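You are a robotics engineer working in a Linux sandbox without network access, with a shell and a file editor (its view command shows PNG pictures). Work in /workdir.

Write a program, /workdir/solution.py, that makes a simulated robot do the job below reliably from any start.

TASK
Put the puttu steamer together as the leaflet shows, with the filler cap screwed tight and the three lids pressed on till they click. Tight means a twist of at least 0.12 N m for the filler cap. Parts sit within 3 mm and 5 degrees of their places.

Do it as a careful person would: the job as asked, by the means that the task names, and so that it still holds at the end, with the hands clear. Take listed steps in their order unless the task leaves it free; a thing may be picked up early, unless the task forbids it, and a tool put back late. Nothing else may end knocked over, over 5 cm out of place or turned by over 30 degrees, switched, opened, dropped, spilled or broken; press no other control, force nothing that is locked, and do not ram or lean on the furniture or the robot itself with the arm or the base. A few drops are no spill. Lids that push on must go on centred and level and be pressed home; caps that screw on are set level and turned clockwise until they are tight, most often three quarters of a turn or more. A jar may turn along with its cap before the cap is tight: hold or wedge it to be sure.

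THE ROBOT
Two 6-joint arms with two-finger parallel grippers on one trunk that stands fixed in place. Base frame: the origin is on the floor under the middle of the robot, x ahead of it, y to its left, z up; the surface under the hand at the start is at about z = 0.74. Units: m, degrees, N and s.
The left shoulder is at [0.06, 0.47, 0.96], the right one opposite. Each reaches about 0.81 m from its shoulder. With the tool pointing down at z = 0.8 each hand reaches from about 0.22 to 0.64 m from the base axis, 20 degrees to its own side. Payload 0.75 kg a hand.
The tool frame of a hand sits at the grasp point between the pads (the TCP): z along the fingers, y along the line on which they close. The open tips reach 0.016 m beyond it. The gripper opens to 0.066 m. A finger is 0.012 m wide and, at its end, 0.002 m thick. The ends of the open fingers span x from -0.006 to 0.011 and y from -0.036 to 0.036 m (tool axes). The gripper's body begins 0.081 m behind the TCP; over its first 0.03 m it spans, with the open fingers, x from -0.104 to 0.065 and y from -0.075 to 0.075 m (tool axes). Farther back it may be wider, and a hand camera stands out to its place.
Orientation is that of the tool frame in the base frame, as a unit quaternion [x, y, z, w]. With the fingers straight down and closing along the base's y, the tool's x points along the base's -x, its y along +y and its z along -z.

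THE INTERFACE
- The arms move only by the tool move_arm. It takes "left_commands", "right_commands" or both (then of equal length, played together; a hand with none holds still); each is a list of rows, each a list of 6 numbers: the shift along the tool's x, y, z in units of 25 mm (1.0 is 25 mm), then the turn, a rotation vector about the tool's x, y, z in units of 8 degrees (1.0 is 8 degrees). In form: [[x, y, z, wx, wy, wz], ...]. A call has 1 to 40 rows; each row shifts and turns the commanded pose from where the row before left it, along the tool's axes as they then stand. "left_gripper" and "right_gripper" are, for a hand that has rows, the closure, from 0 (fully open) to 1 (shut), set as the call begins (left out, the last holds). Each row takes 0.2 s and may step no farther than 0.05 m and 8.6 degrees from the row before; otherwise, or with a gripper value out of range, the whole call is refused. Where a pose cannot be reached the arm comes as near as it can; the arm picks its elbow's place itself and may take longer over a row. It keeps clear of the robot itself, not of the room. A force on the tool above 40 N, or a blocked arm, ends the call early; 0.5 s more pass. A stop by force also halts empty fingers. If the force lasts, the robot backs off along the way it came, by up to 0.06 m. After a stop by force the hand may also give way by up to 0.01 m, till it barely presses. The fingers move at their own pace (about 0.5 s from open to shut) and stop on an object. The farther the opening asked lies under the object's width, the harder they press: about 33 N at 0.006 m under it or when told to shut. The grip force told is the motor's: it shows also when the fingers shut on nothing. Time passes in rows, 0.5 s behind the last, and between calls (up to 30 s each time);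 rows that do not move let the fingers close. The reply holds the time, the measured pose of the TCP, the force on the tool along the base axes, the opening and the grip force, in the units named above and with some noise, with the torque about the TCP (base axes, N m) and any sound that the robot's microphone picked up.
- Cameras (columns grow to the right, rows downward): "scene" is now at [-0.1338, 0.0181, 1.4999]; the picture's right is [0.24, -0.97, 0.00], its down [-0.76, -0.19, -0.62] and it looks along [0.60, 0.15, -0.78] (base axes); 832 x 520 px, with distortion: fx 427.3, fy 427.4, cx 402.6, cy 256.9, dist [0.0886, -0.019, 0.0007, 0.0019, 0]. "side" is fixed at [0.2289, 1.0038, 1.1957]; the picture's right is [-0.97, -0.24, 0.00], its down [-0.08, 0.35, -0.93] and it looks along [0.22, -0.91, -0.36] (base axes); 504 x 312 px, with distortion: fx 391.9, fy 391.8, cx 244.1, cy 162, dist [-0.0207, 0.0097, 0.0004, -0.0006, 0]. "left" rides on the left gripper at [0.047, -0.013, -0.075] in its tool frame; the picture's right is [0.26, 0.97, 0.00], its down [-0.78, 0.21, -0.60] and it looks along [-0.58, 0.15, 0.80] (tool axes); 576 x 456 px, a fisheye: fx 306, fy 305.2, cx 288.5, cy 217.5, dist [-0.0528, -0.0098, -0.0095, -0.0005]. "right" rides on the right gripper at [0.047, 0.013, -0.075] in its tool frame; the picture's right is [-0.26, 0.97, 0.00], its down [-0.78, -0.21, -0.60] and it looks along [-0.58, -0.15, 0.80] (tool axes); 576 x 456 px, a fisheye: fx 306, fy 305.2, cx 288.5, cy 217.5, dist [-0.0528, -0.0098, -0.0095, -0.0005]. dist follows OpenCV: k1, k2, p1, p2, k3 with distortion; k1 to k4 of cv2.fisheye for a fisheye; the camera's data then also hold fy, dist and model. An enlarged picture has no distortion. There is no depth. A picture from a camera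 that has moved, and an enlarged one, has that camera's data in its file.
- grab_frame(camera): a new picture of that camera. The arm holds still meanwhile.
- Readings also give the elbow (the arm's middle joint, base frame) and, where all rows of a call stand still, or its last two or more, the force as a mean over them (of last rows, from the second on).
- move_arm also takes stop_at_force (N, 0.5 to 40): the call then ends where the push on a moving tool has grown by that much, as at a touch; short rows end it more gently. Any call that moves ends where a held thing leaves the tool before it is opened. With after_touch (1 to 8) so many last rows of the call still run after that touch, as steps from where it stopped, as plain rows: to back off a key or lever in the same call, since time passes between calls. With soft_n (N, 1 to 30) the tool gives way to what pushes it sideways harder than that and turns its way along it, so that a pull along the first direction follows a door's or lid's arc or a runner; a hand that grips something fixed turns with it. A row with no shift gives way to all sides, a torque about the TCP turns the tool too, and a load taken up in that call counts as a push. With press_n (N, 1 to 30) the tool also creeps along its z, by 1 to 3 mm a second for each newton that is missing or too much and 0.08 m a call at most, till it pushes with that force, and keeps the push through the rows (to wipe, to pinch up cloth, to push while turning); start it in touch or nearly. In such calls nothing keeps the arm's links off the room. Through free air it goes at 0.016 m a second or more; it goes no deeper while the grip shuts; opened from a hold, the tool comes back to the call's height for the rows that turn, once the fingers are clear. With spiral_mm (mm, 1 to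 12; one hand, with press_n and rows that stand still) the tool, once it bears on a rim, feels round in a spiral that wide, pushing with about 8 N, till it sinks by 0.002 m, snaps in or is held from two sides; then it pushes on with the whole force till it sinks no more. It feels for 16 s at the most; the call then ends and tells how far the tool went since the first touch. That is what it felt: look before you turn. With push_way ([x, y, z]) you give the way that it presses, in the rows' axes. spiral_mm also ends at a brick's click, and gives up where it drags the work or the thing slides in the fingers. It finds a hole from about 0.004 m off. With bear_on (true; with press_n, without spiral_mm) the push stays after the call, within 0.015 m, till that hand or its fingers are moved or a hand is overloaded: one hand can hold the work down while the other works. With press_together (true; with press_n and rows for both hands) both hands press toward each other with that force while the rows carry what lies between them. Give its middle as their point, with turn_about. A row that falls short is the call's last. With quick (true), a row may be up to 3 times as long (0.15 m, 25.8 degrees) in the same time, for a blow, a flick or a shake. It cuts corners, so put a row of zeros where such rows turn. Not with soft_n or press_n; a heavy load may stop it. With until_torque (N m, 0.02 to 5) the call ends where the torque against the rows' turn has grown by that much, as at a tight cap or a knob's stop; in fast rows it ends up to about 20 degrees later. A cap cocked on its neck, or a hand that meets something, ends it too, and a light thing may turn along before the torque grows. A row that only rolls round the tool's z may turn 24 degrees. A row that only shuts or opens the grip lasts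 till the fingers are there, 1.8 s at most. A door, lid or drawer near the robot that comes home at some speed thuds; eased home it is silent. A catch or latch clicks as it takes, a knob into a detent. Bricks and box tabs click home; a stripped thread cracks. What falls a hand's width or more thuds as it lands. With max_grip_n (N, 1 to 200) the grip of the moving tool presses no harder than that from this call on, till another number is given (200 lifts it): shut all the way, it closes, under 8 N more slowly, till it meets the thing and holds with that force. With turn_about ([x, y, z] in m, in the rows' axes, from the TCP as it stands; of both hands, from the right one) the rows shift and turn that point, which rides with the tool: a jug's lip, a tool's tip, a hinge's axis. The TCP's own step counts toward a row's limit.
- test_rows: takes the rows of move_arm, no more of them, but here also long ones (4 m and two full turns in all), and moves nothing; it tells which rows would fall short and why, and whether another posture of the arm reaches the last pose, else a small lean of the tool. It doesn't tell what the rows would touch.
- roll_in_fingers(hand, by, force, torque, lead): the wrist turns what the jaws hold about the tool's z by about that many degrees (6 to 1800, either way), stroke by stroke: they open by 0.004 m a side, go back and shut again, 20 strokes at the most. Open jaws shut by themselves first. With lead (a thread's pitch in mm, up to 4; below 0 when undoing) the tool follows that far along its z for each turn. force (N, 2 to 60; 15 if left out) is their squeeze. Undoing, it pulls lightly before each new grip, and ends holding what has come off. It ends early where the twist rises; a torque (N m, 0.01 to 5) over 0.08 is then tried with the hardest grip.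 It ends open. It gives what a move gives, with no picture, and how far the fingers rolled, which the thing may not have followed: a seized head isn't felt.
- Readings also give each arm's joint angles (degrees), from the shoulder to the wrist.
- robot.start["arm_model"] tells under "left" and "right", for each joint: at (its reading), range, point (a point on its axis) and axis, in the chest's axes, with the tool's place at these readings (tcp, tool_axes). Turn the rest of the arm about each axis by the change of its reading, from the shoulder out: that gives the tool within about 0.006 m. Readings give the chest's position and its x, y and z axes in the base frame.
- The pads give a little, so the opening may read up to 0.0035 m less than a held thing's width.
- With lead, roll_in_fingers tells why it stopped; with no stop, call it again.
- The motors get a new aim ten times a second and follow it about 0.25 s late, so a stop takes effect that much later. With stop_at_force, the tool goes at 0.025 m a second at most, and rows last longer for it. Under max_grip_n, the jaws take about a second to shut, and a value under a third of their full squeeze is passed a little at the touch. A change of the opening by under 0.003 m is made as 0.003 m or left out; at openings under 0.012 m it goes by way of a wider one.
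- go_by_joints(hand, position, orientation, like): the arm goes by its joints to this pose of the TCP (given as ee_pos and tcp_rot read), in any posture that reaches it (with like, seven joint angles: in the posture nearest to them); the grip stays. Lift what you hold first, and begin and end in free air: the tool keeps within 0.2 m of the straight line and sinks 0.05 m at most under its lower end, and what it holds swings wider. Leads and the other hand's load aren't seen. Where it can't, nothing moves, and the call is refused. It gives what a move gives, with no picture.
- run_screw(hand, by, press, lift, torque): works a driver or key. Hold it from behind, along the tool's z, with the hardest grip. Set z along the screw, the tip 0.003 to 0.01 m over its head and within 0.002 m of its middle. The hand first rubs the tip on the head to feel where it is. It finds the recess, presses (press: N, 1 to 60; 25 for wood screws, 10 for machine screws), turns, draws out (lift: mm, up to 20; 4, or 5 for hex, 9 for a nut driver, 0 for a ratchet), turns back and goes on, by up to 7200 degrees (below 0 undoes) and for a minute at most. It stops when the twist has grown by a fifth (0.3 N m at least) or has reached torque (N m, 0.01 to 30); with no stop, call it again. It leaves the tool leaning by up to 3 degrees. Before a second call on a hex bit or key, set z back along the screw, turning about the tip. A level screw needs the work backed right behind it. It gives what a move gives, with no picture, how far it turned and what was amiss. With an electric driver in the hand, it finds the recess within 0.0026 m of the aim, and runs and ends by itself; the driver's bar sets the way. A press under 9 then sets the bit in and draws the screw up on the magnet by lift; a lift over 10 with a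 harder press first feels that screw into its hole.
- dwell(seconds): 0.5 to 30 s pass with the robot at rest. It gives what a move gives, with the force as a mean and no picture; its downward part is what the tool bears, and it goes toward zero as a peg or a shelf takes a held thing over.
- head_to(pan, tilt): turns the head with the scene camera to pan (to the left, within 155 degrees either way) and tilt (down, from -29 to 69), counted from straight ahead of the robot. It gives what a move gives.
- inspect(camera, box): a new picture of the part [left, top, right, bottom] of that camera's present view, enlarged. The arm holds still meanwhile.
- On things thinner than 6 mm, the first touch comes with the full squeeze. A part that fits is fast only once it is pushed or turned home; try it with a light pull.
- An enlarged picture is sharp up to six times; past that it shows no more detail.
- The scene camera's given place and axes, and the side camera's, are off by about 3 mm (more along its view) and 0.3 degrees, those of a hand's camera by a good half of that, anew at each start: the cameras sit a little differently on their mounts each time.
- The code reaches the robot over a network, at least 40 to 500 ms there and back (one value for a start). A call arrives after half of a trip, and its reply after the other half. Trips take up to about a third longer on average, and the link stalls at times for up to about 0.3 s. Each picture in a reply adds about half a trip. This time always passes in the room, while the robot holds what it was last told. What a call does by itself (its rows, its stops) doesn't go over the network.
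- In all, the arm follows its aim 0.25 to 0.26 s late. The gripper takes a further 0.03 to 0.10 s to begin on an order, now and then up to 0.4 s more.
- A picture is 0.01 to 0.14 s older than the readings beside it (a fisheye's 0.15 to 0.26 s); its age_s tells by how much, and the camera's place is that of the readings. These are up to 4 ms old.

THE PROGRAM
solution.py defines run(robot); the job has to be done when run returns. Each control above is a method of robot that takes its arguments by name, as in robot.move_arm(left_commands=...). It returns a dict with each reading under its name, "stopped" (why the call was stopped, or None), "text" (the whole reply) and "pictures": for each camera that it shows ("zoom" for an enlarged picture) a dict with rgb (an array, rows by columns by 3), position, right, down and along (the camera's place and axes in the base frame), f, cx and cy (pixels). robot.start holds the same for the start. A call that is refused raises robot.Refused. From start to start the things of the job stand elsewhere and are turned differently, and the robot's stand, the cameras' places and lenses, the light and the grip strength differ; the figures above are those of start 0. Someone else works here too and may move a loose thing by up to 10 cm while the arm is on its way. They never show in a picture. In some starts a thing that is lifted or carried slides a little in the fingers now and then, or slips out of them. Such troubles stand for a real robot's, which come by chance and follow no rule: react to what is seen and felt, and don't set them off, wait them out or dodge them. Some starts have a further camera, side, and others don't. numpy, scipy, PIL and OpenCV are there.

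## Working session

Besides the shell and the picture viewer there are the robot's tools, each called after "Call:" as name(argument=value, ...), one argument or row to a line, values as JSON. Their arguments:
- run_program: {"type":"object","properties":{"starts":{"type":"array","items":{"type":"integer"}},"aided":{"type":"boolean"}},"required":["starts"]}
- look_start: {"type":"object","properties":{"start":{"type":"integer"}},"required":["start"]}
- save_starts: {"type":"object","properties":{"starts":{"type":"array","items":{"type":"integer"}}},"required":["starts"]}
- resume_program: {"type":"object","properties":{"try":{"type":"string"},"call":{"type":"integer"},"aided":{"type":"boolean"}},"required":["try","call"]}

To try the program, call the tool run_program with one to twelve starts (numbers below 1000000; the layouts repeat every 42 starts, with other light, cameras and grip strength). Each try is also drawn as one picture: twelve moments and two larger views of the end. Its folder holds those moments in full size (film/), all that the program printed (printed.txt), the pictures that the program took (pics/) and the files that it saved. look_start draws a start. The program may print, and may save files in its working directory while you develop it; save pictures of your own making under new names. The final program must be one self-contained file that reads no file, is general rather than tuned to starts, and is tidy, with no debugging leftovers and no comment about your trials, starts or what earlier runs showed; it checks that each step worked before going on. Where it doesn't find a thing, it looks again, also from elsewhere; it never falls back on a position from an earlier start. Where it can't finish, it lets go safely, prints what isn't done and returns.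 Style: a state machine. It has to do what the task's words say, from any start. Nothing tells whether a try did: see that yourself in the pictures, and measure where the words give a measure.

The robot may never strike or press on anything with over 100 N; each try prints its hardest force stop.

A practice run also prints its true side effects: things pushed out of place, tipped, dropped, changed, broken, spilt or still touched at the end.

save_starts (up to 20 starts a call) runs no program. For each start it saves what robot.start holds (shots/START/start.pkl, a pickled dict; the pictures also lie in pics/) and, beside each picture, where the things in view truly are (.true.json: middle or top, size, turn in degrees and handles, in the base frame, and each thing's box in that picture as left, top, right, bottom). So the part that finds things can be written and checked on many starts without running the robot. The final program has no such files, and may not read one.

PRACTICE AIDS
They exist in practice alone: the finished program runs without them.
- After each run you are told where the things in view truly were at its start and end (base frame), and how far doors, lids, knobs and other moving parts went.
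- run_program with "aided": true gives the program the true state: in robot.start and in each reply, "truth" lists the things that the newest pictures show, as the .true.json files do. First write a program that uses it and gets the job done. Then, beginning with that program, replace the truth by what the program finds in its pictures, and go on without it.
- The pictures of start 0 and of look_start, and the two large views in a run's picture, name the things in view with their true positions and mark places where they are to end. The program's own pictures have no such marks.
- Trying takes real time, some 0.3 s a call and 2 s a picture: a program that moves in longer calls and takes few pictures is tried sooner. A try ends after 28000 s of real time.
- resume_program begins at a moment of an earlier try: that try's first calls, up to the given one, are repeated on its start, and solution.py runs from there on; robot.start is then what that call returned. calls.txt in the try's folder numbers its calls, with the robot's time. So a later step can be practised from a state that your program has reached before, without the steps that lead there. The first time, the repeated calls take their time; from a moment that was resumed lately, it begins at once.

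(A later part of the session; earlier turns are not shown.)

```bash
cd /workdir && sed -n 520,600p src/70_job.py; cat src/60_plan.py
```

```text
        arm, part, target = self.scene.left, self.part, seat_pose(self.seat)
        self.arm = arm
        straddle, high = inverse(pose(UP * 7 * MM, spin(1, np.pi)) @ pose((-2 * MM, 0, -16 * MM))), unit(-part.axis * (1, 1, 0))

        def check(q):
            wide = self.planner.clearance(arm, q, STRADDLE, met=part.stack)[0].min()
            return (3 * (arm.tool(q[0])[:3, 0] @ high) ** 2 + abs(q[0, 5] - arm.q[5]) / 2 if wide > 0.003 else np.inf), 0.0

        ways = self.planner.ways(arm, target, straddle, ANY_YAW, np.array([0, 0.02, 0.035]), check, 0, 36)
        if not ways:
            raise Trouble("no way to push the ring down")
        down, above = arm.tool(ways[0].q[:2])
        arm.set_opening(STRADDLE)
        self.travel(arm, ways[0].q[-1])
        arm.follow(arm.lines(above), 0.03)
        arm.settle(straddle[:3, 3], apply(above, straddle[:3, 3]), 0.0009, 0.003)
        arm.follow(arm.lines(down), 0.02, free=False)
        note("tamp", twist_between(down, arm.T)[:3] / MM, arm.force)
        part.put(self.seat.holder, target, part.slack)
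        self.jostle()
        self.rise(0.04)
        return self.check

    def recover(self):
        """After any trouble: back off, and go on with what is still in the hand or else take stock."""
        arm, part = self.arm, self.part
        if arm and arm.load:
            arm.pause(3)
            near = norm(self.offset[:2]) < 0.02
            if self.clicked():
                return self.release
            if self.gripping() and near and part.kind == "cap" and self.mounting and self.offset[2] < 0.0068:
                return self.release if self.giving_up else self.regrip
            if self.gripping():
                self.rise(max(0.01, near * (self.seat.stroke + 0.6 * HOVER - self.offset[2])))
                if self.giving_up or self.troubles[self.step] % 3 == 0:
                    return self.set_down
                return self.review if self.scene.doubted else self.carry
            self.scene.lose(part)
            arm.load = None
        if arm and not arm.parked:
            arm.open_to(GRIPS[part.kind].opening * MM)
            self.rise(0.055)
        return self.review

    def set_down(self):
        """Stand the held part on the board, to take it afresh."""
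        for spot in self.free_spots(self.arm, self.part):
            if self.planner.ways_to_seat(self.arm, self.part, self.hold, spot):
                self.seat = spot
                return self.carry
        raise Trouble(f"no place to stand the {self.part.kind}")

    def finish(self):
        """Take the hands away and see that everything still is in its place."""
        for arm in self.scene.arms:
            self.park(arm)
        if not self.todo and not self.scene.look([self.fitted["tube", n] for n in range(3)]):
            raise Trouble("the steamer doesn't look right", self.review)


def run(robot):
    Job(robot).run()
# ---------------------------------------------------------------- planning grips and ways

# How each part is held: that point along the finger lies at that height on the part, with the tips no lower than
# floor (mm); the opening before and the force; the leans of the tool to choose from, best first (degrees; below 0
# the camera is on the upper side, from where it sees down through the part).
Grip = namedtuple("Grip", "pad height floor width opening force leans")
GRIPS = {
    "plate": Grip(4, 27, 13, 18, 34, 40, (0, 10, -10, 20, -20)),
    "cap": Grip(8, 9.5, 2, 25.8, 42, 30, (0, -15, 15, 30, -30)),
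    "ring": Grip(14, 5, 1.2, 5.7, 18, 200, (0, -10, 10, -20, 20, 30)),
    "tube": Grip(0, 135, 100, 50, 66, 25, (-30, -38, -22, -46, 20, 30, 40, 50)),
    "sleeve": Grip(2, 37, 15, 59.6, 66, 15, (-30, -22, -38, -46, 20, 30, 40, 50)),
    "sieve": Grip(5, 118, 100, 10.8, 32, 25, (-30, -38, -46, -54, 30, 40, 50, 60)),
    "lid": Grip(8, 21, 11.5, 15.8, 34, 40, (-20, -30, 10, 20, 30, -40, 40, 50)),
}
# What fits closely is hooked on: held askew with its low side beyond the rim, drawn against that and then swung down.
# For each stage: its height over the rim, its shift toward the high side (mm) and its tilt (degrees).
HOOKS = {
    "ring": [(14, -4.5, 22), (3, -4.5, 22), (2, 0.5, 22), (-3.4, 1.0, 4)],
    "sleeve": [(16, -5, 22), (4.5, -5, 22), (4.5, 4, 22), (-8, 4, 3), (-14, 0, 0)],
    "lid": [(16, -5, 22), (4.5, -5, 22), (4.5, 3, 22), (-4, 3, 0), (-4, 0, 0)],
}
HOVER = 0.03
RING_WALL = 25.1
Seat = namedtuple("Seat", "holder offset stroke spare within yaws")
Way = namedtuple("Way", "cost lean yaw q short")
ANY_YAW = np.radians(np.arange(0, 360, 10))


def hold_for(kind, lean):
    """The part's pose in the tool's frame when it is held with that lean."""
    grip, lean = GRIPS[kind], np.radians(lean)
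    height = max(grip.height, grip.floor + (16 - grip.pad) * np.cos(lean) + 6 * abs(np.sin(lean)))
    aside = {"cap": (0, 0), "ring": (2, -RING_WALL)}.get(kind, (2, 0))  # the cap on the wrist's axis, the soft ring by its wall
    return pose(np.r_[aside, grip.pad] * MM) @ inverse(pose(UP * height * MM, spin(1, np.pi - lean)))


def presented(part):
    """The pose in which the fingers take a part, and the turns about its axis to choose from."""
    if part.kind != "ring" or part.axis[2] > 0.98 or not isinstance(part.parent, Part):
        return part.T, ANY_YAW
    high = unit(-part.axis * (1, 1, 0))  # a ring that hangs on a nozzle is taken by its high side, and the pinch levels it
    tilt = 0.14 * (high @ unit(part.parent.pos - part.pos) > 0.2)  # away from the cap
    rot = turn(tilt * np.cross(high, UP)) @ np.column_stack([np.cross(high, UP), high, UP])
    pinched = part.middle + RING_WALL * MM * swing(UP, part.axis) @ high
    pinched[2] = part.parent.at(NOZZLE_TOP + 2.5 + 10 * tilt)[2]
    return pose(pinched - rot @ (0, RING_WALL, HEIGHT["ring"] / 2) * MM, rot), np.radians([0, 8, -8, 16, -16])


def strain(q):
    """A cost for postures near a limit or a singularity; infinite for those that won't do."""
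    degrees = np.degrees(q)
    cost = (np.maximum(40 - degrees[..., 2], 0) / 15) ** 2 + (np.maximum(30 - degrees[..., 4], 0) / 12) ** 2 \
        + (degrees[..., 3] / 40) ** 2 + abs(degrees[..., 5]) / 2000 + (np.maximum(abs(degrees[..., 5]) - 160, 0) / 12) ** 2
    return np.where(within_range(q, 5) & (degrees[..., 2] > 15) & (degrees[..., 4] > 10), cost, np.inf)


class Planner:
    def __init__(self, scene):
        self.scene, self.failed = scene, []

    def distance(self, points, parts, most=0.03):
        """For each set of points, how near it comes to the parts."""
        least = np.full(len(points), most)
        low, high = points.min((0, 1)), points.max((0, 1))
        for part in parts:
            middle, reach = part.middle, part.extent + most
            if norm(middle - np.clip(middle, low, high)) < reach:
                close = ((points - middle) ** 2).sum(-1) < reach ** 2
                if close.any():
                    np.minimum.at(least, np.nonzero(close)[0], part.distance(points[close]))
        return least

    def clearance(self, arm, q, gap, held=None, hold=None, met=()):
        """At each posture, how near the arm and what it holds come to other things, and the hand to what is to be met."""
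        tools = arm.tool(q)
        places = arm.chain(q + arm.play(q))[0]
        forearm = places[:, 3, None] + np.linspace(0, 1, 12)[:, None] * (places[:, 2] - places[:, 3])[:, None]
        hand = apply(tools, np.vstack([finger_points(gap), BODY_POINTS]))
        load = [apply(tools @ hold, SKIN[held.kind])] if held else []
        parts = [part for part in self.scene.parts if part is not held]
        others, touched = [part for part in parts if part not in met], [part for part in parts if part in met]
        ground = min([self.scene.board.pos[2]] + [part.skin[:, 2].min() for part in touched])
        wide = [self.distance(points, others) for points in [hand] + load] + [self.distance(forearm, parts, 0.08) - 0.045]
        if not met:
            wide += [points[..., 2].min(1) - ground for points in [hand] + load]
        return np.min(wide, 0), np.minimum(self.distance(hand, touched), hand[..., 2].min(1) - ground + 0.002)

    def ways(self, arm, target, hold, yaws, heights, check, lean=None, tries=7):
        """The best few ways to have a part, held so, at the target and at the heights above it."""
        tools = target @ pose(rot=spin(2, yaws)) @ inverse(hold)
        q = arm.solve(shifted(tools[:, None], heights[:, None] * UP))
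        costs = strain(q).max(1) + np.where(abs(np.diff(q, axis=1)).max((1, 2)) < 1, 0, np.inf)
        for failed in self.failed:
            costs += 1.5 * (abs(q[:, -1] - failed).max(1) < 0.25)
        found, order = [], np.argsort(costs)
        for k in np.r_[order[::3], order[1::3], order[2::3]] if lean == 0 or lean is None else order:
            if np.isfinite(costs[k]) and sum(way.cost < costs[k] + 1 for way in found) < tries:
                cost, short = check(q[k])
                if np.isfinite(cost):
                    found.append(Way(costs[k] + cost, lean, yaws[k], q[k], short))
        return sorted(found, key=lambda way: way.cost)

    def ways_to_take(self, arm, part, lean):
        hung = part.kind == "ring" and isinstance(part.parent, Part)
        met = part.stack + self.scene.all("cap") * hung

        def check(q):
            wide, close = self.clearance(arm, q, GRIPS[part.kind].opening * MM, met=met)
            return (crowding(wide.min()) if wide.min() > 0.004 and close.min() > -0.001 * hung else np.inf), 0.0

        (target, yaws), hold = presented(part), hold_for(part.kind, lean)
        return self.ways(arm, target, hold, yaws, np.array([0, 0.3, 0.6, 1]) * hover(target @ inverse(hold), part.top), check, lean)

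    def met_at(self, seat):
        """What bears a seat, and what is already on its axis."""
        bearers, at = getattr(seat.holder, "stack", [seat.holder]), seat_pose(seat)[:3, 3]
        return bearers + [part for part in self.scene.parts if norm((part.pos - at)[:2]) < 0.01]

    def hooking(self, arm, part, hold, seat, tool, margin):
        """The cost and the tool's poses of the best way to hook a part on, from where the tool holds it level on the rim."""
        level, best = tool @ hold, (np.inf, None)
        inward = unit((arm.shoulder - level[:3, 3]) * (1, 1, 0))
        for high in [unit(tool[:3, 1] * (1, 1, 0))] if part.kind == "ring" else [inward, -inward]:
            tools = np.array([pose(level[:3, 3] + (up * UP + aside * high) * MM, turn(np.radians(tilt) * np.cross(high, UP)) @ level[:3, :3])
                              for up, aside, tilt in HOOKS[part.kind]]) @ inverse(hold)
            q = arm.solve(tools)
            if within_range(q, 1 + 4 * margin).all() and abs(q - arm.solve(tool)).max() < 0.9:
                wide = self.clearance(arm, q, GRIPS[part.kind].width * MM, part, hold, self.met_at(seat))[0].min()
                cost = min(strain(q).max(), 50) + crowding(wide)
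                if wide > 0.001 + 0.003 * margin and cost < best[0]:
                    best = cost, tools
        return best

    def ways_to_seat(self, arm, part, hold, seat, lean=None):
        heights = np.r_[np.arange(0, seat.stroke, 0.006 if seat.spare else 0.012), seat.stroke + np.array([0, 0.6]) * HOVER]
        if part.kind == "ring" and seat.spare:
            heights = heights[-2:]
        met, hooked = self.met_at(seat), part.kind in HOOKS and seat.holder is not self.scene.board

        def check(q):
            wide, close = self.clearance(arm, q, min(OPEN, (GRIPS[part.kind].width + 6) * MM), part, hold, met)
            stop = np.nonzero((wide < 0.004) | (close < {"sieve": 0.0025, "ring": -0.002}.get(part.kind, 0.0005)))[0].max(initial=-1) + 1
            if stop == len(heights) or heights[stop] > seat.spare:
                return np.inf, 0.0
            tool = arm.tool(q[0])
            if not within_range(arm.solve(shifted(tool, UP * hover(tool, apply(tool @ hold, UP * HEIGHT[part.kind] * MM)[2]))), 3):
                return np.inf, 0.0
            hooking = self.hooking(arm, part, hold, seat, arm.tool(q[-2]), 1)[0] if hooked else 0
            return crowding(wide[stop:]).mean() + (heights[stop] - heights[0]) / 0.012 + 0.3 * hooking, heights[stop]

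        return self.ways(arm, seat_pose(seat), hold, seat.yaws, heights, check, lean)

    def transfer(self, arm, part, seat):
        """The best pair of ways to take the part and to seat it, with their cost; None if there is none."""
        best = None
        for rank, lean in enumerate(GRIPS[part.kind].leans):
            if best and best[0] < 0.5 * rank + 1:
                break
            takes = self.ways_to_take(arm, part, lean)
            seats = takes and self.ways_to_seat(arm, part, hold_for(part.kind, lean), seat._replace(yaws=ANY_YAW), lean)
            for take, put in itertools.product(takes, seats):
                askew = abs(wrapped(put.yaw - take.yaw - seat.yaws)).min()
                cost = 0.5 * rank + take.cost + put.cost + ((take.q[0, 5] - put.q[0, 5]) / 2) ** 2 + (askew / 0.15) ** 2
                if not best or cost < best[0]:
                    best = cost, take, put
        return best

    def route(self, arm, goal):
        """Postures that lead from the present one to the goal, well clear of everything, and the room at any posture."""
        hold = arm.load and inverse(arm.T) @ arm.load.T

        def room(q):
            return self.clearance(arm, q, arm.gap, arm.load, hold)[0]

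        ends = np.array([arm.q, goal])
        rooms, tips = room(ends), arm.tool(ends)[:, :3, 3]

        def toll(q):
            tools, left = arm.tool(q), room(q)
            allowed = np.minimum((rooms - 0.002 + 0.06 * norm(tools[:, None, :3, 3] - tips)).min(1), 0.018)
            upright = not arm.load or (tools @ hold)[:, 2, 2] > min(0.8, arm.load.axis[2] - 0.15)
            return np.where(upright & (left >= allowed), 1 + crowding(left - 0.01), np.inf)

        def detours(q, rises, sides):
            shifts = [spin(2, q[0]) @ (-back, aside, up) for up in rises for back in (0, 0.05, 0.11, 0.19) for aside in sides]
            found = arm.solve(shifted(arm.tool(q), np.array(shifts)))
            return found[np.isfinite(strain(found)) & (abs(found - q).max(1) < 1.8)]

        for sides in ((0,), (0, 0.04, -0.04, 0.1, -0.1)):
            nodes = np.vstack([ends] + [detours(q, (0.005, 0.025, 0.05, 0.09, 0.15, 0.23), sides) for q in ends]
                              + [detours(ends.mean(0), (0.08, 0.16, 0.24), sides)])
            way = cheapest_way(nodes[np.isfinite(toll(nodes)) | (np.arange(len(nodes)) < 2)], toll)
            if way is not None:
                return way, room
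        raise Trouble(f"no free way for the {arm.name} arm")


def cheapest_way(nodes, toll):
    """The cheapest way from the first posture to the second by way of the others; toll is a length's cost at a posture."""
    lengths = norm((nodes[:, None] - nodes) * (0.55, 0.55, 0.4, 0.15, 0.25, 0.1)) + 1e-6
    extra = 0.01 * (np.minimum(toll(nodes), 10) - 1)
    costs, checked = 1.1 * lengths + 0.06 + extra + extra[:, None], set()
    for _ in range(600):
        before = dijkstra(costs, indices=1, return_predecessors=True)[1]
        if before[0] < 0:
            break
        route = [0]
        while route[-1] != 1:
            route.append(before[route[-1]])
        unchecked = set(zip(route, route[1:])) - checked
        if not unchecked:
            return nodes[route[1:]]
        for i, j in unchecked:
            shares = (1 - np.cos(np.linspace(0, np.pi, 5 + int(lengths[i, j] / 0.012)))) / 2
            tolls = toll(nodes[i] + shares[:, None] * (nodes[j] - nodes[i]))
            costs[i, j] = costs[j, i] = 0.06 + lengths[i, j] * np.diff(shares) @ (tolls[1:] + tolls[:-1]) / 2
            checked |= {(i, j), (j, i)}
    return None


def hover(tool, top):
    """How far a tool has to rise from its grip for the fingertips to be well above that height."""
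    return max(1.2 * HOVER, top + 0.04 - tool[2, 3])


def crowding(room):
    return (np.maximum(0.02 - room, 0) / 0.008) ** 2


def seat_pose(seat):
    return seat.holder.T @ pose(np.asarray(seat.offset) * MM)
```

```bash
cd /workdir && cat src/20_parts.py src/40_arm.py
```

```text
# ---------------------------------------------------------------- the parts (mm, from the middle of each foot)

NOZZLES, NOZZLE_TOP = 52 * heading(np.radians([0.0, 120.0, 240.0])), 30.4


def rim(r, z, at=(0, 0, 0), weight=1.0):
    """A circular edge."""
    return ("rim", r, z, z, np.array(at, float), weight)


def wall(r, low, high, at=(0, 0, 0), weight=1.0):
    """The two sides of a cylinder, as seen from the eye."""
    return ("wall", r, low, high, np.array(at, float), weight)


def solid(inner, outer, low, high, at=(0, 0, 0)):
    """A hollow cylinder that hides what is behind it and that the hands must not hit."""
    return (at[0], at[1], inner, outer, low, high)


EDGES = {
    "pot": [rim(85, 85), rim(72.6, 84.6)],
    "plate": [rim(86.9, 9.9), wall(9, 12, 35), rim(9, 36.5, weight=0.5)]
    + [edge for at in NOZZLES for edge in
       (rim(4.65, 30.5, at, 2.0), rim(19.5, 30.4, at, 0.6), rim(21.5, 28.4, at, 0.6), rim(21.5, 10.3, at, 0.4))],
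    "cap": [rim(12.5, 14), wall(12.9, 1, 13), rim(12.9, 0.5, weight=0.5)],
    "ring": [rim(28, 7), rim(22.3, 6.9), rim(27.9, 0.3, weight=0.6)],
    "tube": [rim(23.4, 150, weight=1.5), wall(25, 48, 148), wall(25, 2, 42, weight=0.5), rim(28.2, 44.7, weight=0.7),
             rim(25, 0, weight=0.4)],
    "sleeve": [rim(26, 49.8, weight=1.5), rim(29.6, 48), wall(29.8, 3, 47), rim(29.8, 2.2, weight=0.6)],
    "sieve": [rim(21, 2.4, weight=1.5), wall(1.3, 10, 105, weight=0.7), wall(5.4, 111, 122), rim(5.4, 110.2),
              rim(4.2, 124.3, weight=0.5)],
    "lid": [rim(27, 8.6), rim(27.5, 0, weight=0.5), wall(7.9, 18, 24), rim(7.9, 17), rim(7.2, 25.2, weight=0.7)],
}
SOLIDS = {
    "pot": [solid(73, 85, 83, 85), solid(84, 93, 28, 58), solid(72, 84, 10, 72), solid(0, 62, 0, 10)],
    "plate": [solid(0, 87, 7, 10), solid(0, 9, 10, 36.5), solid(0, 5.7, 36, 44.6)]
    + [solid(0, 21.5, 10, 28.5, at) for at in NOZZLES] + [solid(0, 19.5, 28, 30.4, at) for at in NOZZLES],
    "cap": [solid(0, 12.8, 0, 14)],
    "ring": [solid(22.3, 28, 0, 7)],
    "tube": [solid(23.2, 25, 0, 150), solid(23.2, 28.2, 42.5, 45)],
    "sleeve": [solid(26, 29.8, 0, 49)],
    "sieve": [solid(0, 21, 0, 2.5), solid(0, 1.5, 2, 110), solid(0, 5.4, 110, 124)],
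    "lid": [solid(0, 27.4, 0, 8.6), solid(0, 5, 8, 17), solid(0, 7.8, 17, 25)],
}
HEIGHT = {kind: max(body[5] for body in bodies) for kind, bodies in SOLIDS.items()}
RADIUS = {kind: max(body[3] for body in bodies) for kind, bodies in SOLIDS.items()}
SKIN = {kind: np.vstack([(x, y, z) + outer * heading(np.linspace(0, 2 * np.pi, 4 + int(outer / 2), endpoint=False))
                         for x, y, _, outer, low, high in bodies
                         for z in np.linspace(low, high, 2 + int((high - low) / 15))]) * MM
        for kind, bodies in SOLIDS.items()}
COUNT = {"pot": 1, "plate": 1, "cap": 1, "ring": 3, "tube": 3, "sleeve": 3, "sieve": 3, "lid": 3}


class Part(Frame):
    """One part of the steamer."""

    def __init__(self, belief, kind):
        super().__init__(belief)
        self.kind = kind

    def at(self, height):
        """The point on its axis at that height in mm."""
        return apply(self.T, UP * height * MM)

    @property
    def stack(self):
        """Itself and the parts that bear it."""
        return [self] + (self.parent.stack if isinstance(self.parent, Part) else [])

    @property
    def middle(self):
        return self.at(HEIGHT[self.kind] / 2)

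    @property
    def extent(self):
        return np.hypot(RADIUS[self.kind], HEIGHT[self.kind] / 2) * MM

    @property
    def skin(self):
        return apply(self.T, SKIN[self.kind])

    @property
    def top(self):
        return self.skin[:, 2].max()

    def outline(self, eye, step):
        """Points on its edges, some step mm apart, with their directions and weights."""
        T = self.T
        eye = apply(inverse(T), eye) / MM
        points, ways, weights = [], [], []
        for shape, r, low, high, at, weight in EDGES[self.kind]:
            if shape == "rim":
                out = heading(np.linspace(0, 2 * np.pi, int(np.clip(2 * np.pi * r / step, 12, 120)), endpoint=False))
                z, way = np.full(len(out), low), np.cross(UP, out)
            else:
                dx, dy = (eye - at)[:2]
                if np.hypot(dx, dy) < 1.3 * r:
                    continue
                n = int(np.clip((high - low) / step, 3, 30))
                out = heading(np.arctan2(dy, dx) + np.arccos(r / np.hypot(dx, dy)) * np.repeat([1, -1], n))
                z, way = np.tile(np.linspace(low, high, n), 2), np.tile(UP, (2 * n, 1))
            points.append(at + r * out + z[:, None] * UP)
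            ways.append(way)
            weights.append(np.full(len(z), weight))
        return apply(T, np.vstack(points) * MM), np.vstack(ways) @ T[:3, :3].T, np.hstack(weights)

    def hides(self, points, eye):
        """Which of the points it hides from the eye."""
        back = inverse(self.T)
        p = apply(back, points) / MM
        ray = apply(back, eye) / MM - p + 1e-9
        hidden = np.zeros(len(p), bool)
        for x, y, inner, outer, low, high in SOLIDS[self.kind]:
            ends = np.clip([(low + 0.7 - p[:, 2]) / ray[:, 2], (high - 0.7 - p[:, 2]) / ray[:, 2]], 0, 1)
            first, last = ends.min(0), ends.max(0)
            q, d = p[:, :2] - (x, y), ray[:, :2]
            nearest = np.clip(-(q * d).sum(1) / (d * d).sum(1), first, last)
            near, one, other = (norm(q + t[:, None] * d) for t in (nearest, first, last))
            hidden |= (last > first) & (near < outer - 0.6) & (np.maximum(one, other) > inner + 0.6)
        return hidden

    def distance(self, points):
        """How far each point is from it (m)."""
        p = apply(inverse(self.T), points) / MM
        gaps = []
        for x, y, inner, outer, low, high in SOLIDS[self.kind]:
            r, z = np.hypot(p[..., 0] - x, p[..., 1] - y), p[..., 2]
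            across, along = np.maximum(inner - r, r - outer), np.maximum(low - z, z - high)
            gaps.append(np.hypot(np.maximum(across, 0), np.maximum(along, 0)) + np.minimum(np.maximum(across, along), 0))
        return np.min(gaps, 0) * MM


# ---------------------------------------------------------------- the arms

UPPER_ARM, FOREARM, HAND = 0.30594, 0.3, 0.1998
ELBOW_BEND = np.radians(11.31)
JOINT_RANGE = np.radians([[-175, 175], [-92.7, 81.3], [-9.3, 166.7], [-175, 175], [-105, 126], [-175, 175]])
OPEN = 0.066
BRISK = 0.2  # m/s; faster moves need quick rows
CAMERA_ON_LEFT_HAND = pose((0.0471, -0.0128, -0.0745), spin(2, np.radians(-14.83)) @ spin(1, np.radians(-36.65)) @ spin(2, np.pi / 2))
STIFFNESS = np.array([63.0, 370.0, 330.0, 15.0, 55.0, 15.0])  # N m per radian
FRICTION = np.radians([0.14, 0.68, 0.38, 0.15, 0.24, 0.14])  # how far a moving joint trails its aim
LOADED = np.radians([0.0, 0.066, 0.0, 0.0, 0.0, 0.0])  # and how much farther per N m of weight beyond 8
SAG = np.radians([0.0, 0.112, 0.02, 0.78, 0.42, 0.0])  # how far it hangs under its aim, per N m of weight
DROOP = np.radians([0.0, 0.0, 0.22, 0.0, 0.05, 0.0])  # and with no weight
CREEP = np.array([5.0, 22.0, 20.0])  # s in which the first three joints creep up to an aim within their friction

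# A finger's sections (z, x from, x to, thickness) and the boxes of the gripper's body (x, y, z ranges), mm in tool axes.
FINGER = np.array([(16, -4, 8, 2), (-15, -14, 18, 13), (-42, -23, 27, 23), (-55, -25, 35, 26), (-80, -22, 24, 26)])
BODY = [((-33, 33), (-75, 75), (-125, -81)), ((-35, 35), (-50, 50), (-215, -125)),
        ((25, 67), (-33, 33), (-115, -72)), ((-104, -25), (-30, 30), (-140, -83))]


def finger_pieces(gap):
    """The corners of convex pieces that make up the two fingers, in the tool's frame."""
    sections = [np.array([(x * MM, side * (gap / 2 + y * MM), z * MM) for x in (x0, x1) for y in (0, thick)])
                for side in (1, -1) for z, x0, x1, thick in FINGER]
    return [np.linspace(sections[k], sections[k + 1], 7) for k in range(len(sections) - 1) if k != len(FINGER) - 1]


def finger_points(gap):
    corners = np.concatenate(finger_pieces(gap))
    return np.concatenate([corners, (corners[:, :2] + corners[:, 2:]) / 2], 1).reshape(-1, 3)


def box_points(box):
    grid = np.stack(np.meshgrid(*(np.linspace(low, high, (high - low) // 15 + 2) for low, high in box)), -1).reshape(-1, 3)
    return grid[((grid == grid.min(0)) | (grid == grid.max(0))).any(1)] * MM


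BODY_POINTS = np.vstack([box_points(box) for box in BODY])


class Arm:
    """One arm. Its angles q are those that the motors read; T is where the tool truly is thought to be."""

    def __init__(self, robot, belief, name):
        self.robot, self.belief, self.name = robot, belief, name
        self.side = 1 if name == "left" else -1
        self.shoulder = np.round(np.add(robot.start["arm_model"][name]["point"][1], robot.start["chest position"]), 3)
        self.slot = belief.slot(13)
        belief.cov[self.slot, self.slot] = np.diag(np.r_[np.radians([1.2, 0.8, 0.8, 2.5, 1.2, 2.5, 0.04, 0.06, 0.4, 0.6]), [0.5 * MM] * 3] ** 2)
        self.read(robot.start)
        self.aim = self.q.copy()
        self.bias, self.closure, self.sure = -DROOP, 0.0, False
        self.load, self.parked, self.heard = None, False, ""
        mirror = np.diag([1, self.side, 1, 1]) @ CAMERA_ON_LEFT_HAND @ np.diag([self.side, 1, 1, 1])
        self.camera = Frame(belief)
        self.camera.put(self, self.T @ mirror, spread(1.5, 0.2))

    # -- geometry

    def chain(self, q):
        """For true angles: each joint's place and axis, and the tool's pose."""
        place, rot, places, axes = self.shoulder + 0 * q[..., :3], np.eye(3), [], []
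        for k, (axis, length) in enumerate(zip((2, 1, 1, 2, 1, 2), (0, UPPER_ARM, FOREARM, 0, 0, HAND))):
            rot = rot @ spin(axis, q[..., k])
            places.append(place)
            axes.append(rot[..., axis])
            place = place + length * rot[..., 2]
        return np.stack(places, -2), np.stack(axes, -2), pose(place, rot)

    def angles(self, T):
        """The true angles for tool poses, with the elbow up; NaN where the arm is too short."""
        wrist = T[..., :3, 3] - HAND * T[..., :3, 2] - self.shoulder
        way, span = np.arctan2(wrist[..., 1], wrist[..., 0]), norm(wrist)
        cosine = (span ** 2 - UPPER_ARM ** 2 - FOREARM ** 2) / (2 * UPPER_ARM * FOREARM)
        elbow = np.arccos(np.where(abs(cosine) < 1, cosine, np.nan))
        lean = np.arccos(wrist[..., 2] / span) - np.arctan2(FOREARM * np.sin(elbow), UPPER_ARM + FOREARM * np.cos(elbow))
        rest = np.swapaxes(spin(2, way) @ spin(1, lean + elbow), -1, -2) @ T[..., :3, :3]
        return np.stack([way, lean, elbow, np.arctan2(rest[..., 1, 2], rest[..., 0, 2]),
                         np.arccos(np.clip(rest[..., 2, 2], -1, 1)), np.arctan2(rest[..., 2, 1], -rest[..., 2, 0])], -1)

    def jacobian(self, q):
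        places, axes, T = self.chain(q)
        return np.hstack([np.cross(axes, T[:3, 3] - places), axes]).T

    def weight_torques(self, q):
        places, axes, T = self.chain(q)
        masses = ((places[..., 2, :], 0.9, 1), (places[..., 3, :], 1.0, 2), (T[..., :3, 3] - 0.12 * T[..., :3, 2], 0.9, 4))
        return sum((np.cross(at[..., None, :] - places, -9.8 * mass * UP) * axes).sum(-1) * (np.arange(6) <= last)
                   for at, mass, last in masses)

    def play(self, q):
        """By how much the true angles differ from those that are read."""
        error = self.belief.x[self.slot]
        return error[:6] + self.weight_torques(q) * np.r_[0, error[6:10], 0]

    def tool(self, q):
        return shifted(self.chain(q + self.play(q))[2], self.belief.x[self.slot][10:])

    def solve(self, T):
        """The readings at which the tool truly is at T."""
        true = self.angles(shifted(T, -self.belief.x[self.slot][10:]))
        return true - self.play(true - self.play(true))

    @property
    def T(self):
        key = self.q.tobytes() + self.belief.x[self.slot].tobytes()
        if key != self.known[0]:
            self.known = key, self.tool(self.q)
        return self.known[1]

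    @property
    def pos(self):
        return self.T[:3, 3]

    def slope(self):
        jacobian, out = self.jacobian(self.q + self.play(self.q)), np.zeros((6, len(self.belief.x)))
        out[:, self.slot] = np.hstack([jacobian, (jacobian * self.weight_torques(self.q))[:, 1:5], np.eye(6, 3)])
        return out

    # -- motion

    def read(self, reply):
        mine = {key[len(self.name) + 1:]: value for key, value in reply.items() if key.startswith(self.name + "_")}
        q = np.radians(np.delete(mine["joint angles"], 2)) * (-self.side, 1, 1, -self.side, 1, -self.side)
        q[1:3] += ELBOW_BEND, -ELBOW_BEND
        told = pose(mine["ee_pos"], Rotation.from_quat(mine["tcp_rot"]).as_matrix())
        weighted = self.jacobian(q).T * (25, 25, 25, 1, 1, 1)
        self.q = q + np.linalg.solve(weighted @ self.jacobian(q) + np.eye(6), weighted @ twist_between(self.chain(q)[2], told))
        self.gap, self.force, self.torque = mine["finger_gap"], np.array(mine["contact_force"]), np.array(mine["ft_torque"])
        self.known = None, None

    def call(self, control, **arguments):
        reply = getattr(self.robot, control)(**arguments)
        self.read(reply)
        self.heard += str(reply.get("heard", ""))
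        self.belief.cov[self.slot, self.slot] += np.diag(np.r_[np.radians([0.006] * 3 + [0.012] * 3), [0] * 4, [0.05 * MM] * 3] ** 2)
        return reply

    def take_over(self):
        """In free air: make sure of the pose that the motors aim at, which rows only change relatively."""
        self.aim = self.q + self.hang(self.q)
        T = self.chain(self.aim)[2]
        self.call("go_by_joints", hand=self.name, position=T[:3, 3].tolist(),
                  orientation=Rotation.from_matrix(T[:3, :3]).as_quat().tolist())
        self.sure = True

    def send(self, aims, **options):
        """Give the motors these angles, one set a row."""
        options[self.name + "_gripper"] = self.closure
        for first in range(0, len(aims), 40):
            poses = self.chain(np.vstack([self.aim, aims[first:first + 40]]))[2]
            steps = [inverse(before) @ after for before, after in zip(poses, poses[1:])]
            options[self.name + "_commands"] = [np.r_[step[:3, 3] / 0.025, np.degrees(rotvec(step[:3, :3])) / 8].tolist()
                                                for step in steps]
            reply = self.call("move_arm", **options)
            before, self.aim = self.aim, np.array(aims[first:first + 40][-1])
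            if reply["stopped"] and "until_torque" in options:
                self.aim, self.sure = np.r_[before[:5], self.q[5] + self.torque[2] / STIFFNESS[5]], False
                break
            if reply["stopped"]:
                self.aim, self.sure = self.q + self.hang(self.q), False
                raise Trouble(f"the {self.name} arm was stopped: {reply['stopped']}")
        return reply

    def hang(self, q):
        """The lead at which no joint is strained."""
        return self.bias - SAG * self.weight_torques(q)

    def friction(self, q):
        return FRICTION + LOADED * (abs(self.weight_torques(q)) - 8)

    def pressing(self, q, force):
        """The aim at which the tool, held up at the posture q, pushes straight down with that force."""
        lead = -force * self.jacobian(q)[2] / STIFFNESS
        return q + self.hang(q) + lead + np.clip(4 * lead, -FRICTION, FRICTION)

    def relax(self):
        self.send([self.q + self.hang(self.q)] * 2)

    def roll_to(self, angle, pace, **options):
        """Turn the last joint alone to that angle, by pace degrees a row."""
        goal = np.r_[self.aim[:5], np.radians(angle)]
        rows = int(np.ceil(abs(angle - np.degrees(self.aim[5])) / pace))
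        return self.send(np.vstack([np.linspace(self.aim, goal, rows + 1)[1:], goal]), **options)

    def dip(self, angle):
        """Sink by the shoulder alone, which strays less than a move of all joints."""
        start, lead = self.q + self.hang(self.q), np.eye(6)[1] * self.friction(self.q)
        goal = start + np.eye(6)[1] * angle
        self.send(np.vstack([np.linspace(start + lead, goal + lead, 5), goal + lead, goal + lead, goal]))

    def paced(self, path, speed, room):
        """Postures along a path, one a row, that start and end gently and are slow where there is little room."""
        fine = np.vstack([np.linspace(a, b, 12 + int(abs(b - a).max() / 0.02))[:-1] for a, b in zip(path, path[1:])] + [path[-1]])
        poses = self.chain(fine)[2]
        turned = np.arccos(np.clip(((poses[1:, :3, :3] * poses[:-1, :3, :3]).sum((1, 2)) - 1) / 2, -1, 1))
        rows = np.maximum(norm(np.diff(poses[:, :3, 3], axis=0)) / (0.2 * speed), turned / (0.33 if speed > BRISK else min(0.12, 2.5 * speed)))
        if room:
            rows /= np.clip(minimum_filter1d(room(fine[1:]), 7) / 0.03, 0.45, 1) ** 2
        clock = np.r_[0, np.cumsum(rows + 1e-9)]
        count = np.arange(1, np.ceil(clock[-1] + 1.2) + 1)
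        times = np.cumsum(np.minimum(1, 0.45 * np.minimum(count, count[::-1])))
        return np.column_stack([np.interp(times * clock[-1] / times[-1], clock, joint) for joint in fine.T])

    def follow(self, legs, speed, free=True, room=None):
        """Go along these legs of readings, leading each joint by its friction, and come to rest unstrained."""
        path = self.q[None]
        for leg in legs:
            path = np.vstack([path, self.paced(np.vstack([path[-1], leg]), speed, room)])
        steps = np.diff(path, axis=0)
        way = np.sign(steps) * (np.ptp(path, axis=0) > 0.4 * FRICTION.min())
        aims = path[1:] + self.hang(path[1:]) + way * self.friction(path[1:])
        first = np.linspace(self.aim, aims[0] - steps[0], 2 + int(abs(aims[0] - steps[0] - self.aim).max() / 0.03))[1:]
        self.send(np.vstack([first, aims, aims[-1], aims[-1], path[-1] + self.hang(path[-1])]), quick=speed > BRISK)
        note("followed", speed, free, *np.degrees([path[-1], path[-1] - self.q, steps.sum(0), steps[-1], aims[-1] - self.q, self.bias]))
        if free:
            moved = abs(steps[-3:].sum(0)) > 1.5 * FRICTION
            self.bias += 0.25 * moved * np.clip(path[-1] - self.q, -0.01, 0.01)

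    def lines(self, *goals):
        """Legs of readings that take the tool straight from here to each of these poses in turn."""
        legs = []
        for start, goal in zip((self.T,) + goals, goals):
            twist = twist_between(start, goal)
            shares = np.linspace(0, 1, 2 + int(norm(twist[:3]) / 0.01 + norm(twist[3:]) / 0.05))[1:]
            legs.append(self.solve(np.array([pose(start[:3, 3] + s * twist[:3], turn(s * twist[3:]) @ start[:3, :3]) for s in shares])))
        path = np.vstack([self.q] + legs)
        if not within_range(path[1:], 0.5).all() or abs(np.diff(path, axis=0)).max() > 1:
            raise Trouble(f"the {self.name} arm doesn't reach there")
        return legs

    def settle(self, point, goal, across, along, creep=False):
        """Bring a point of the tool's frame that near to the goal, across and in height. The last bit is crept, or all of it."""
        boost, friction = np.ones(3), self.friction(self.q)[:3]
        for _ in range(4 if creep else 8):
            now, before = apply(self.T, point), self.q[:3]
            miss = goal - now
            if norm(miss / (across, across, along)) < 1:
                break
            step = np.linalg.solve(carried(self.jacobian(self.q), now - self.pos)[:3, :3], miss)
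            jump = (abs(step) > 0.5 * FRICTION[:3]) & (not creep)
            lead = np.where(jump, step + np.sign(step) * friction * boost, 0.85 * np.clip(step * CREEP / 2, -friction, friction))
            rest = self.q + self.hang(self.q)
            self.send([rest + np.pad(lead, (0, 3))] * (4 if jump.any() else 11) + [rest + np.pad(step * (not creep), (0, 3))])
            note("settle", miss / MM, np.degrees(step), np.degrees(lead), np.degrees(self.q[:3] - before))
            boost = np.where(jump & ((self.q[:3] - before) / step < 0.4), boost + 0.25, 1)

    def pause(self, rows, **options):
        return self.send([self.aim] * rows, **options)

    def set_opening(self, gap):
        """The fingers go there during the next move."""
        self.closure = float(np.clip(1 - gap / OPEN, 0, 1))

    def open_to(self, gap):
        self.set_opening(gap)
        self.pause(1)

    def shut(self, force):
        self.closure, self.heard = 1.0, ""
        self.pause(5 if force < 8 else 2, max_grip_n=force)


def within_range(q, margin):
    return ((q > JOINT_RANGE[:, 0] + np.radians(margin)) & (q < JOINT_RANGE[:, 1] - np.radians(margin))).all(-1)
```

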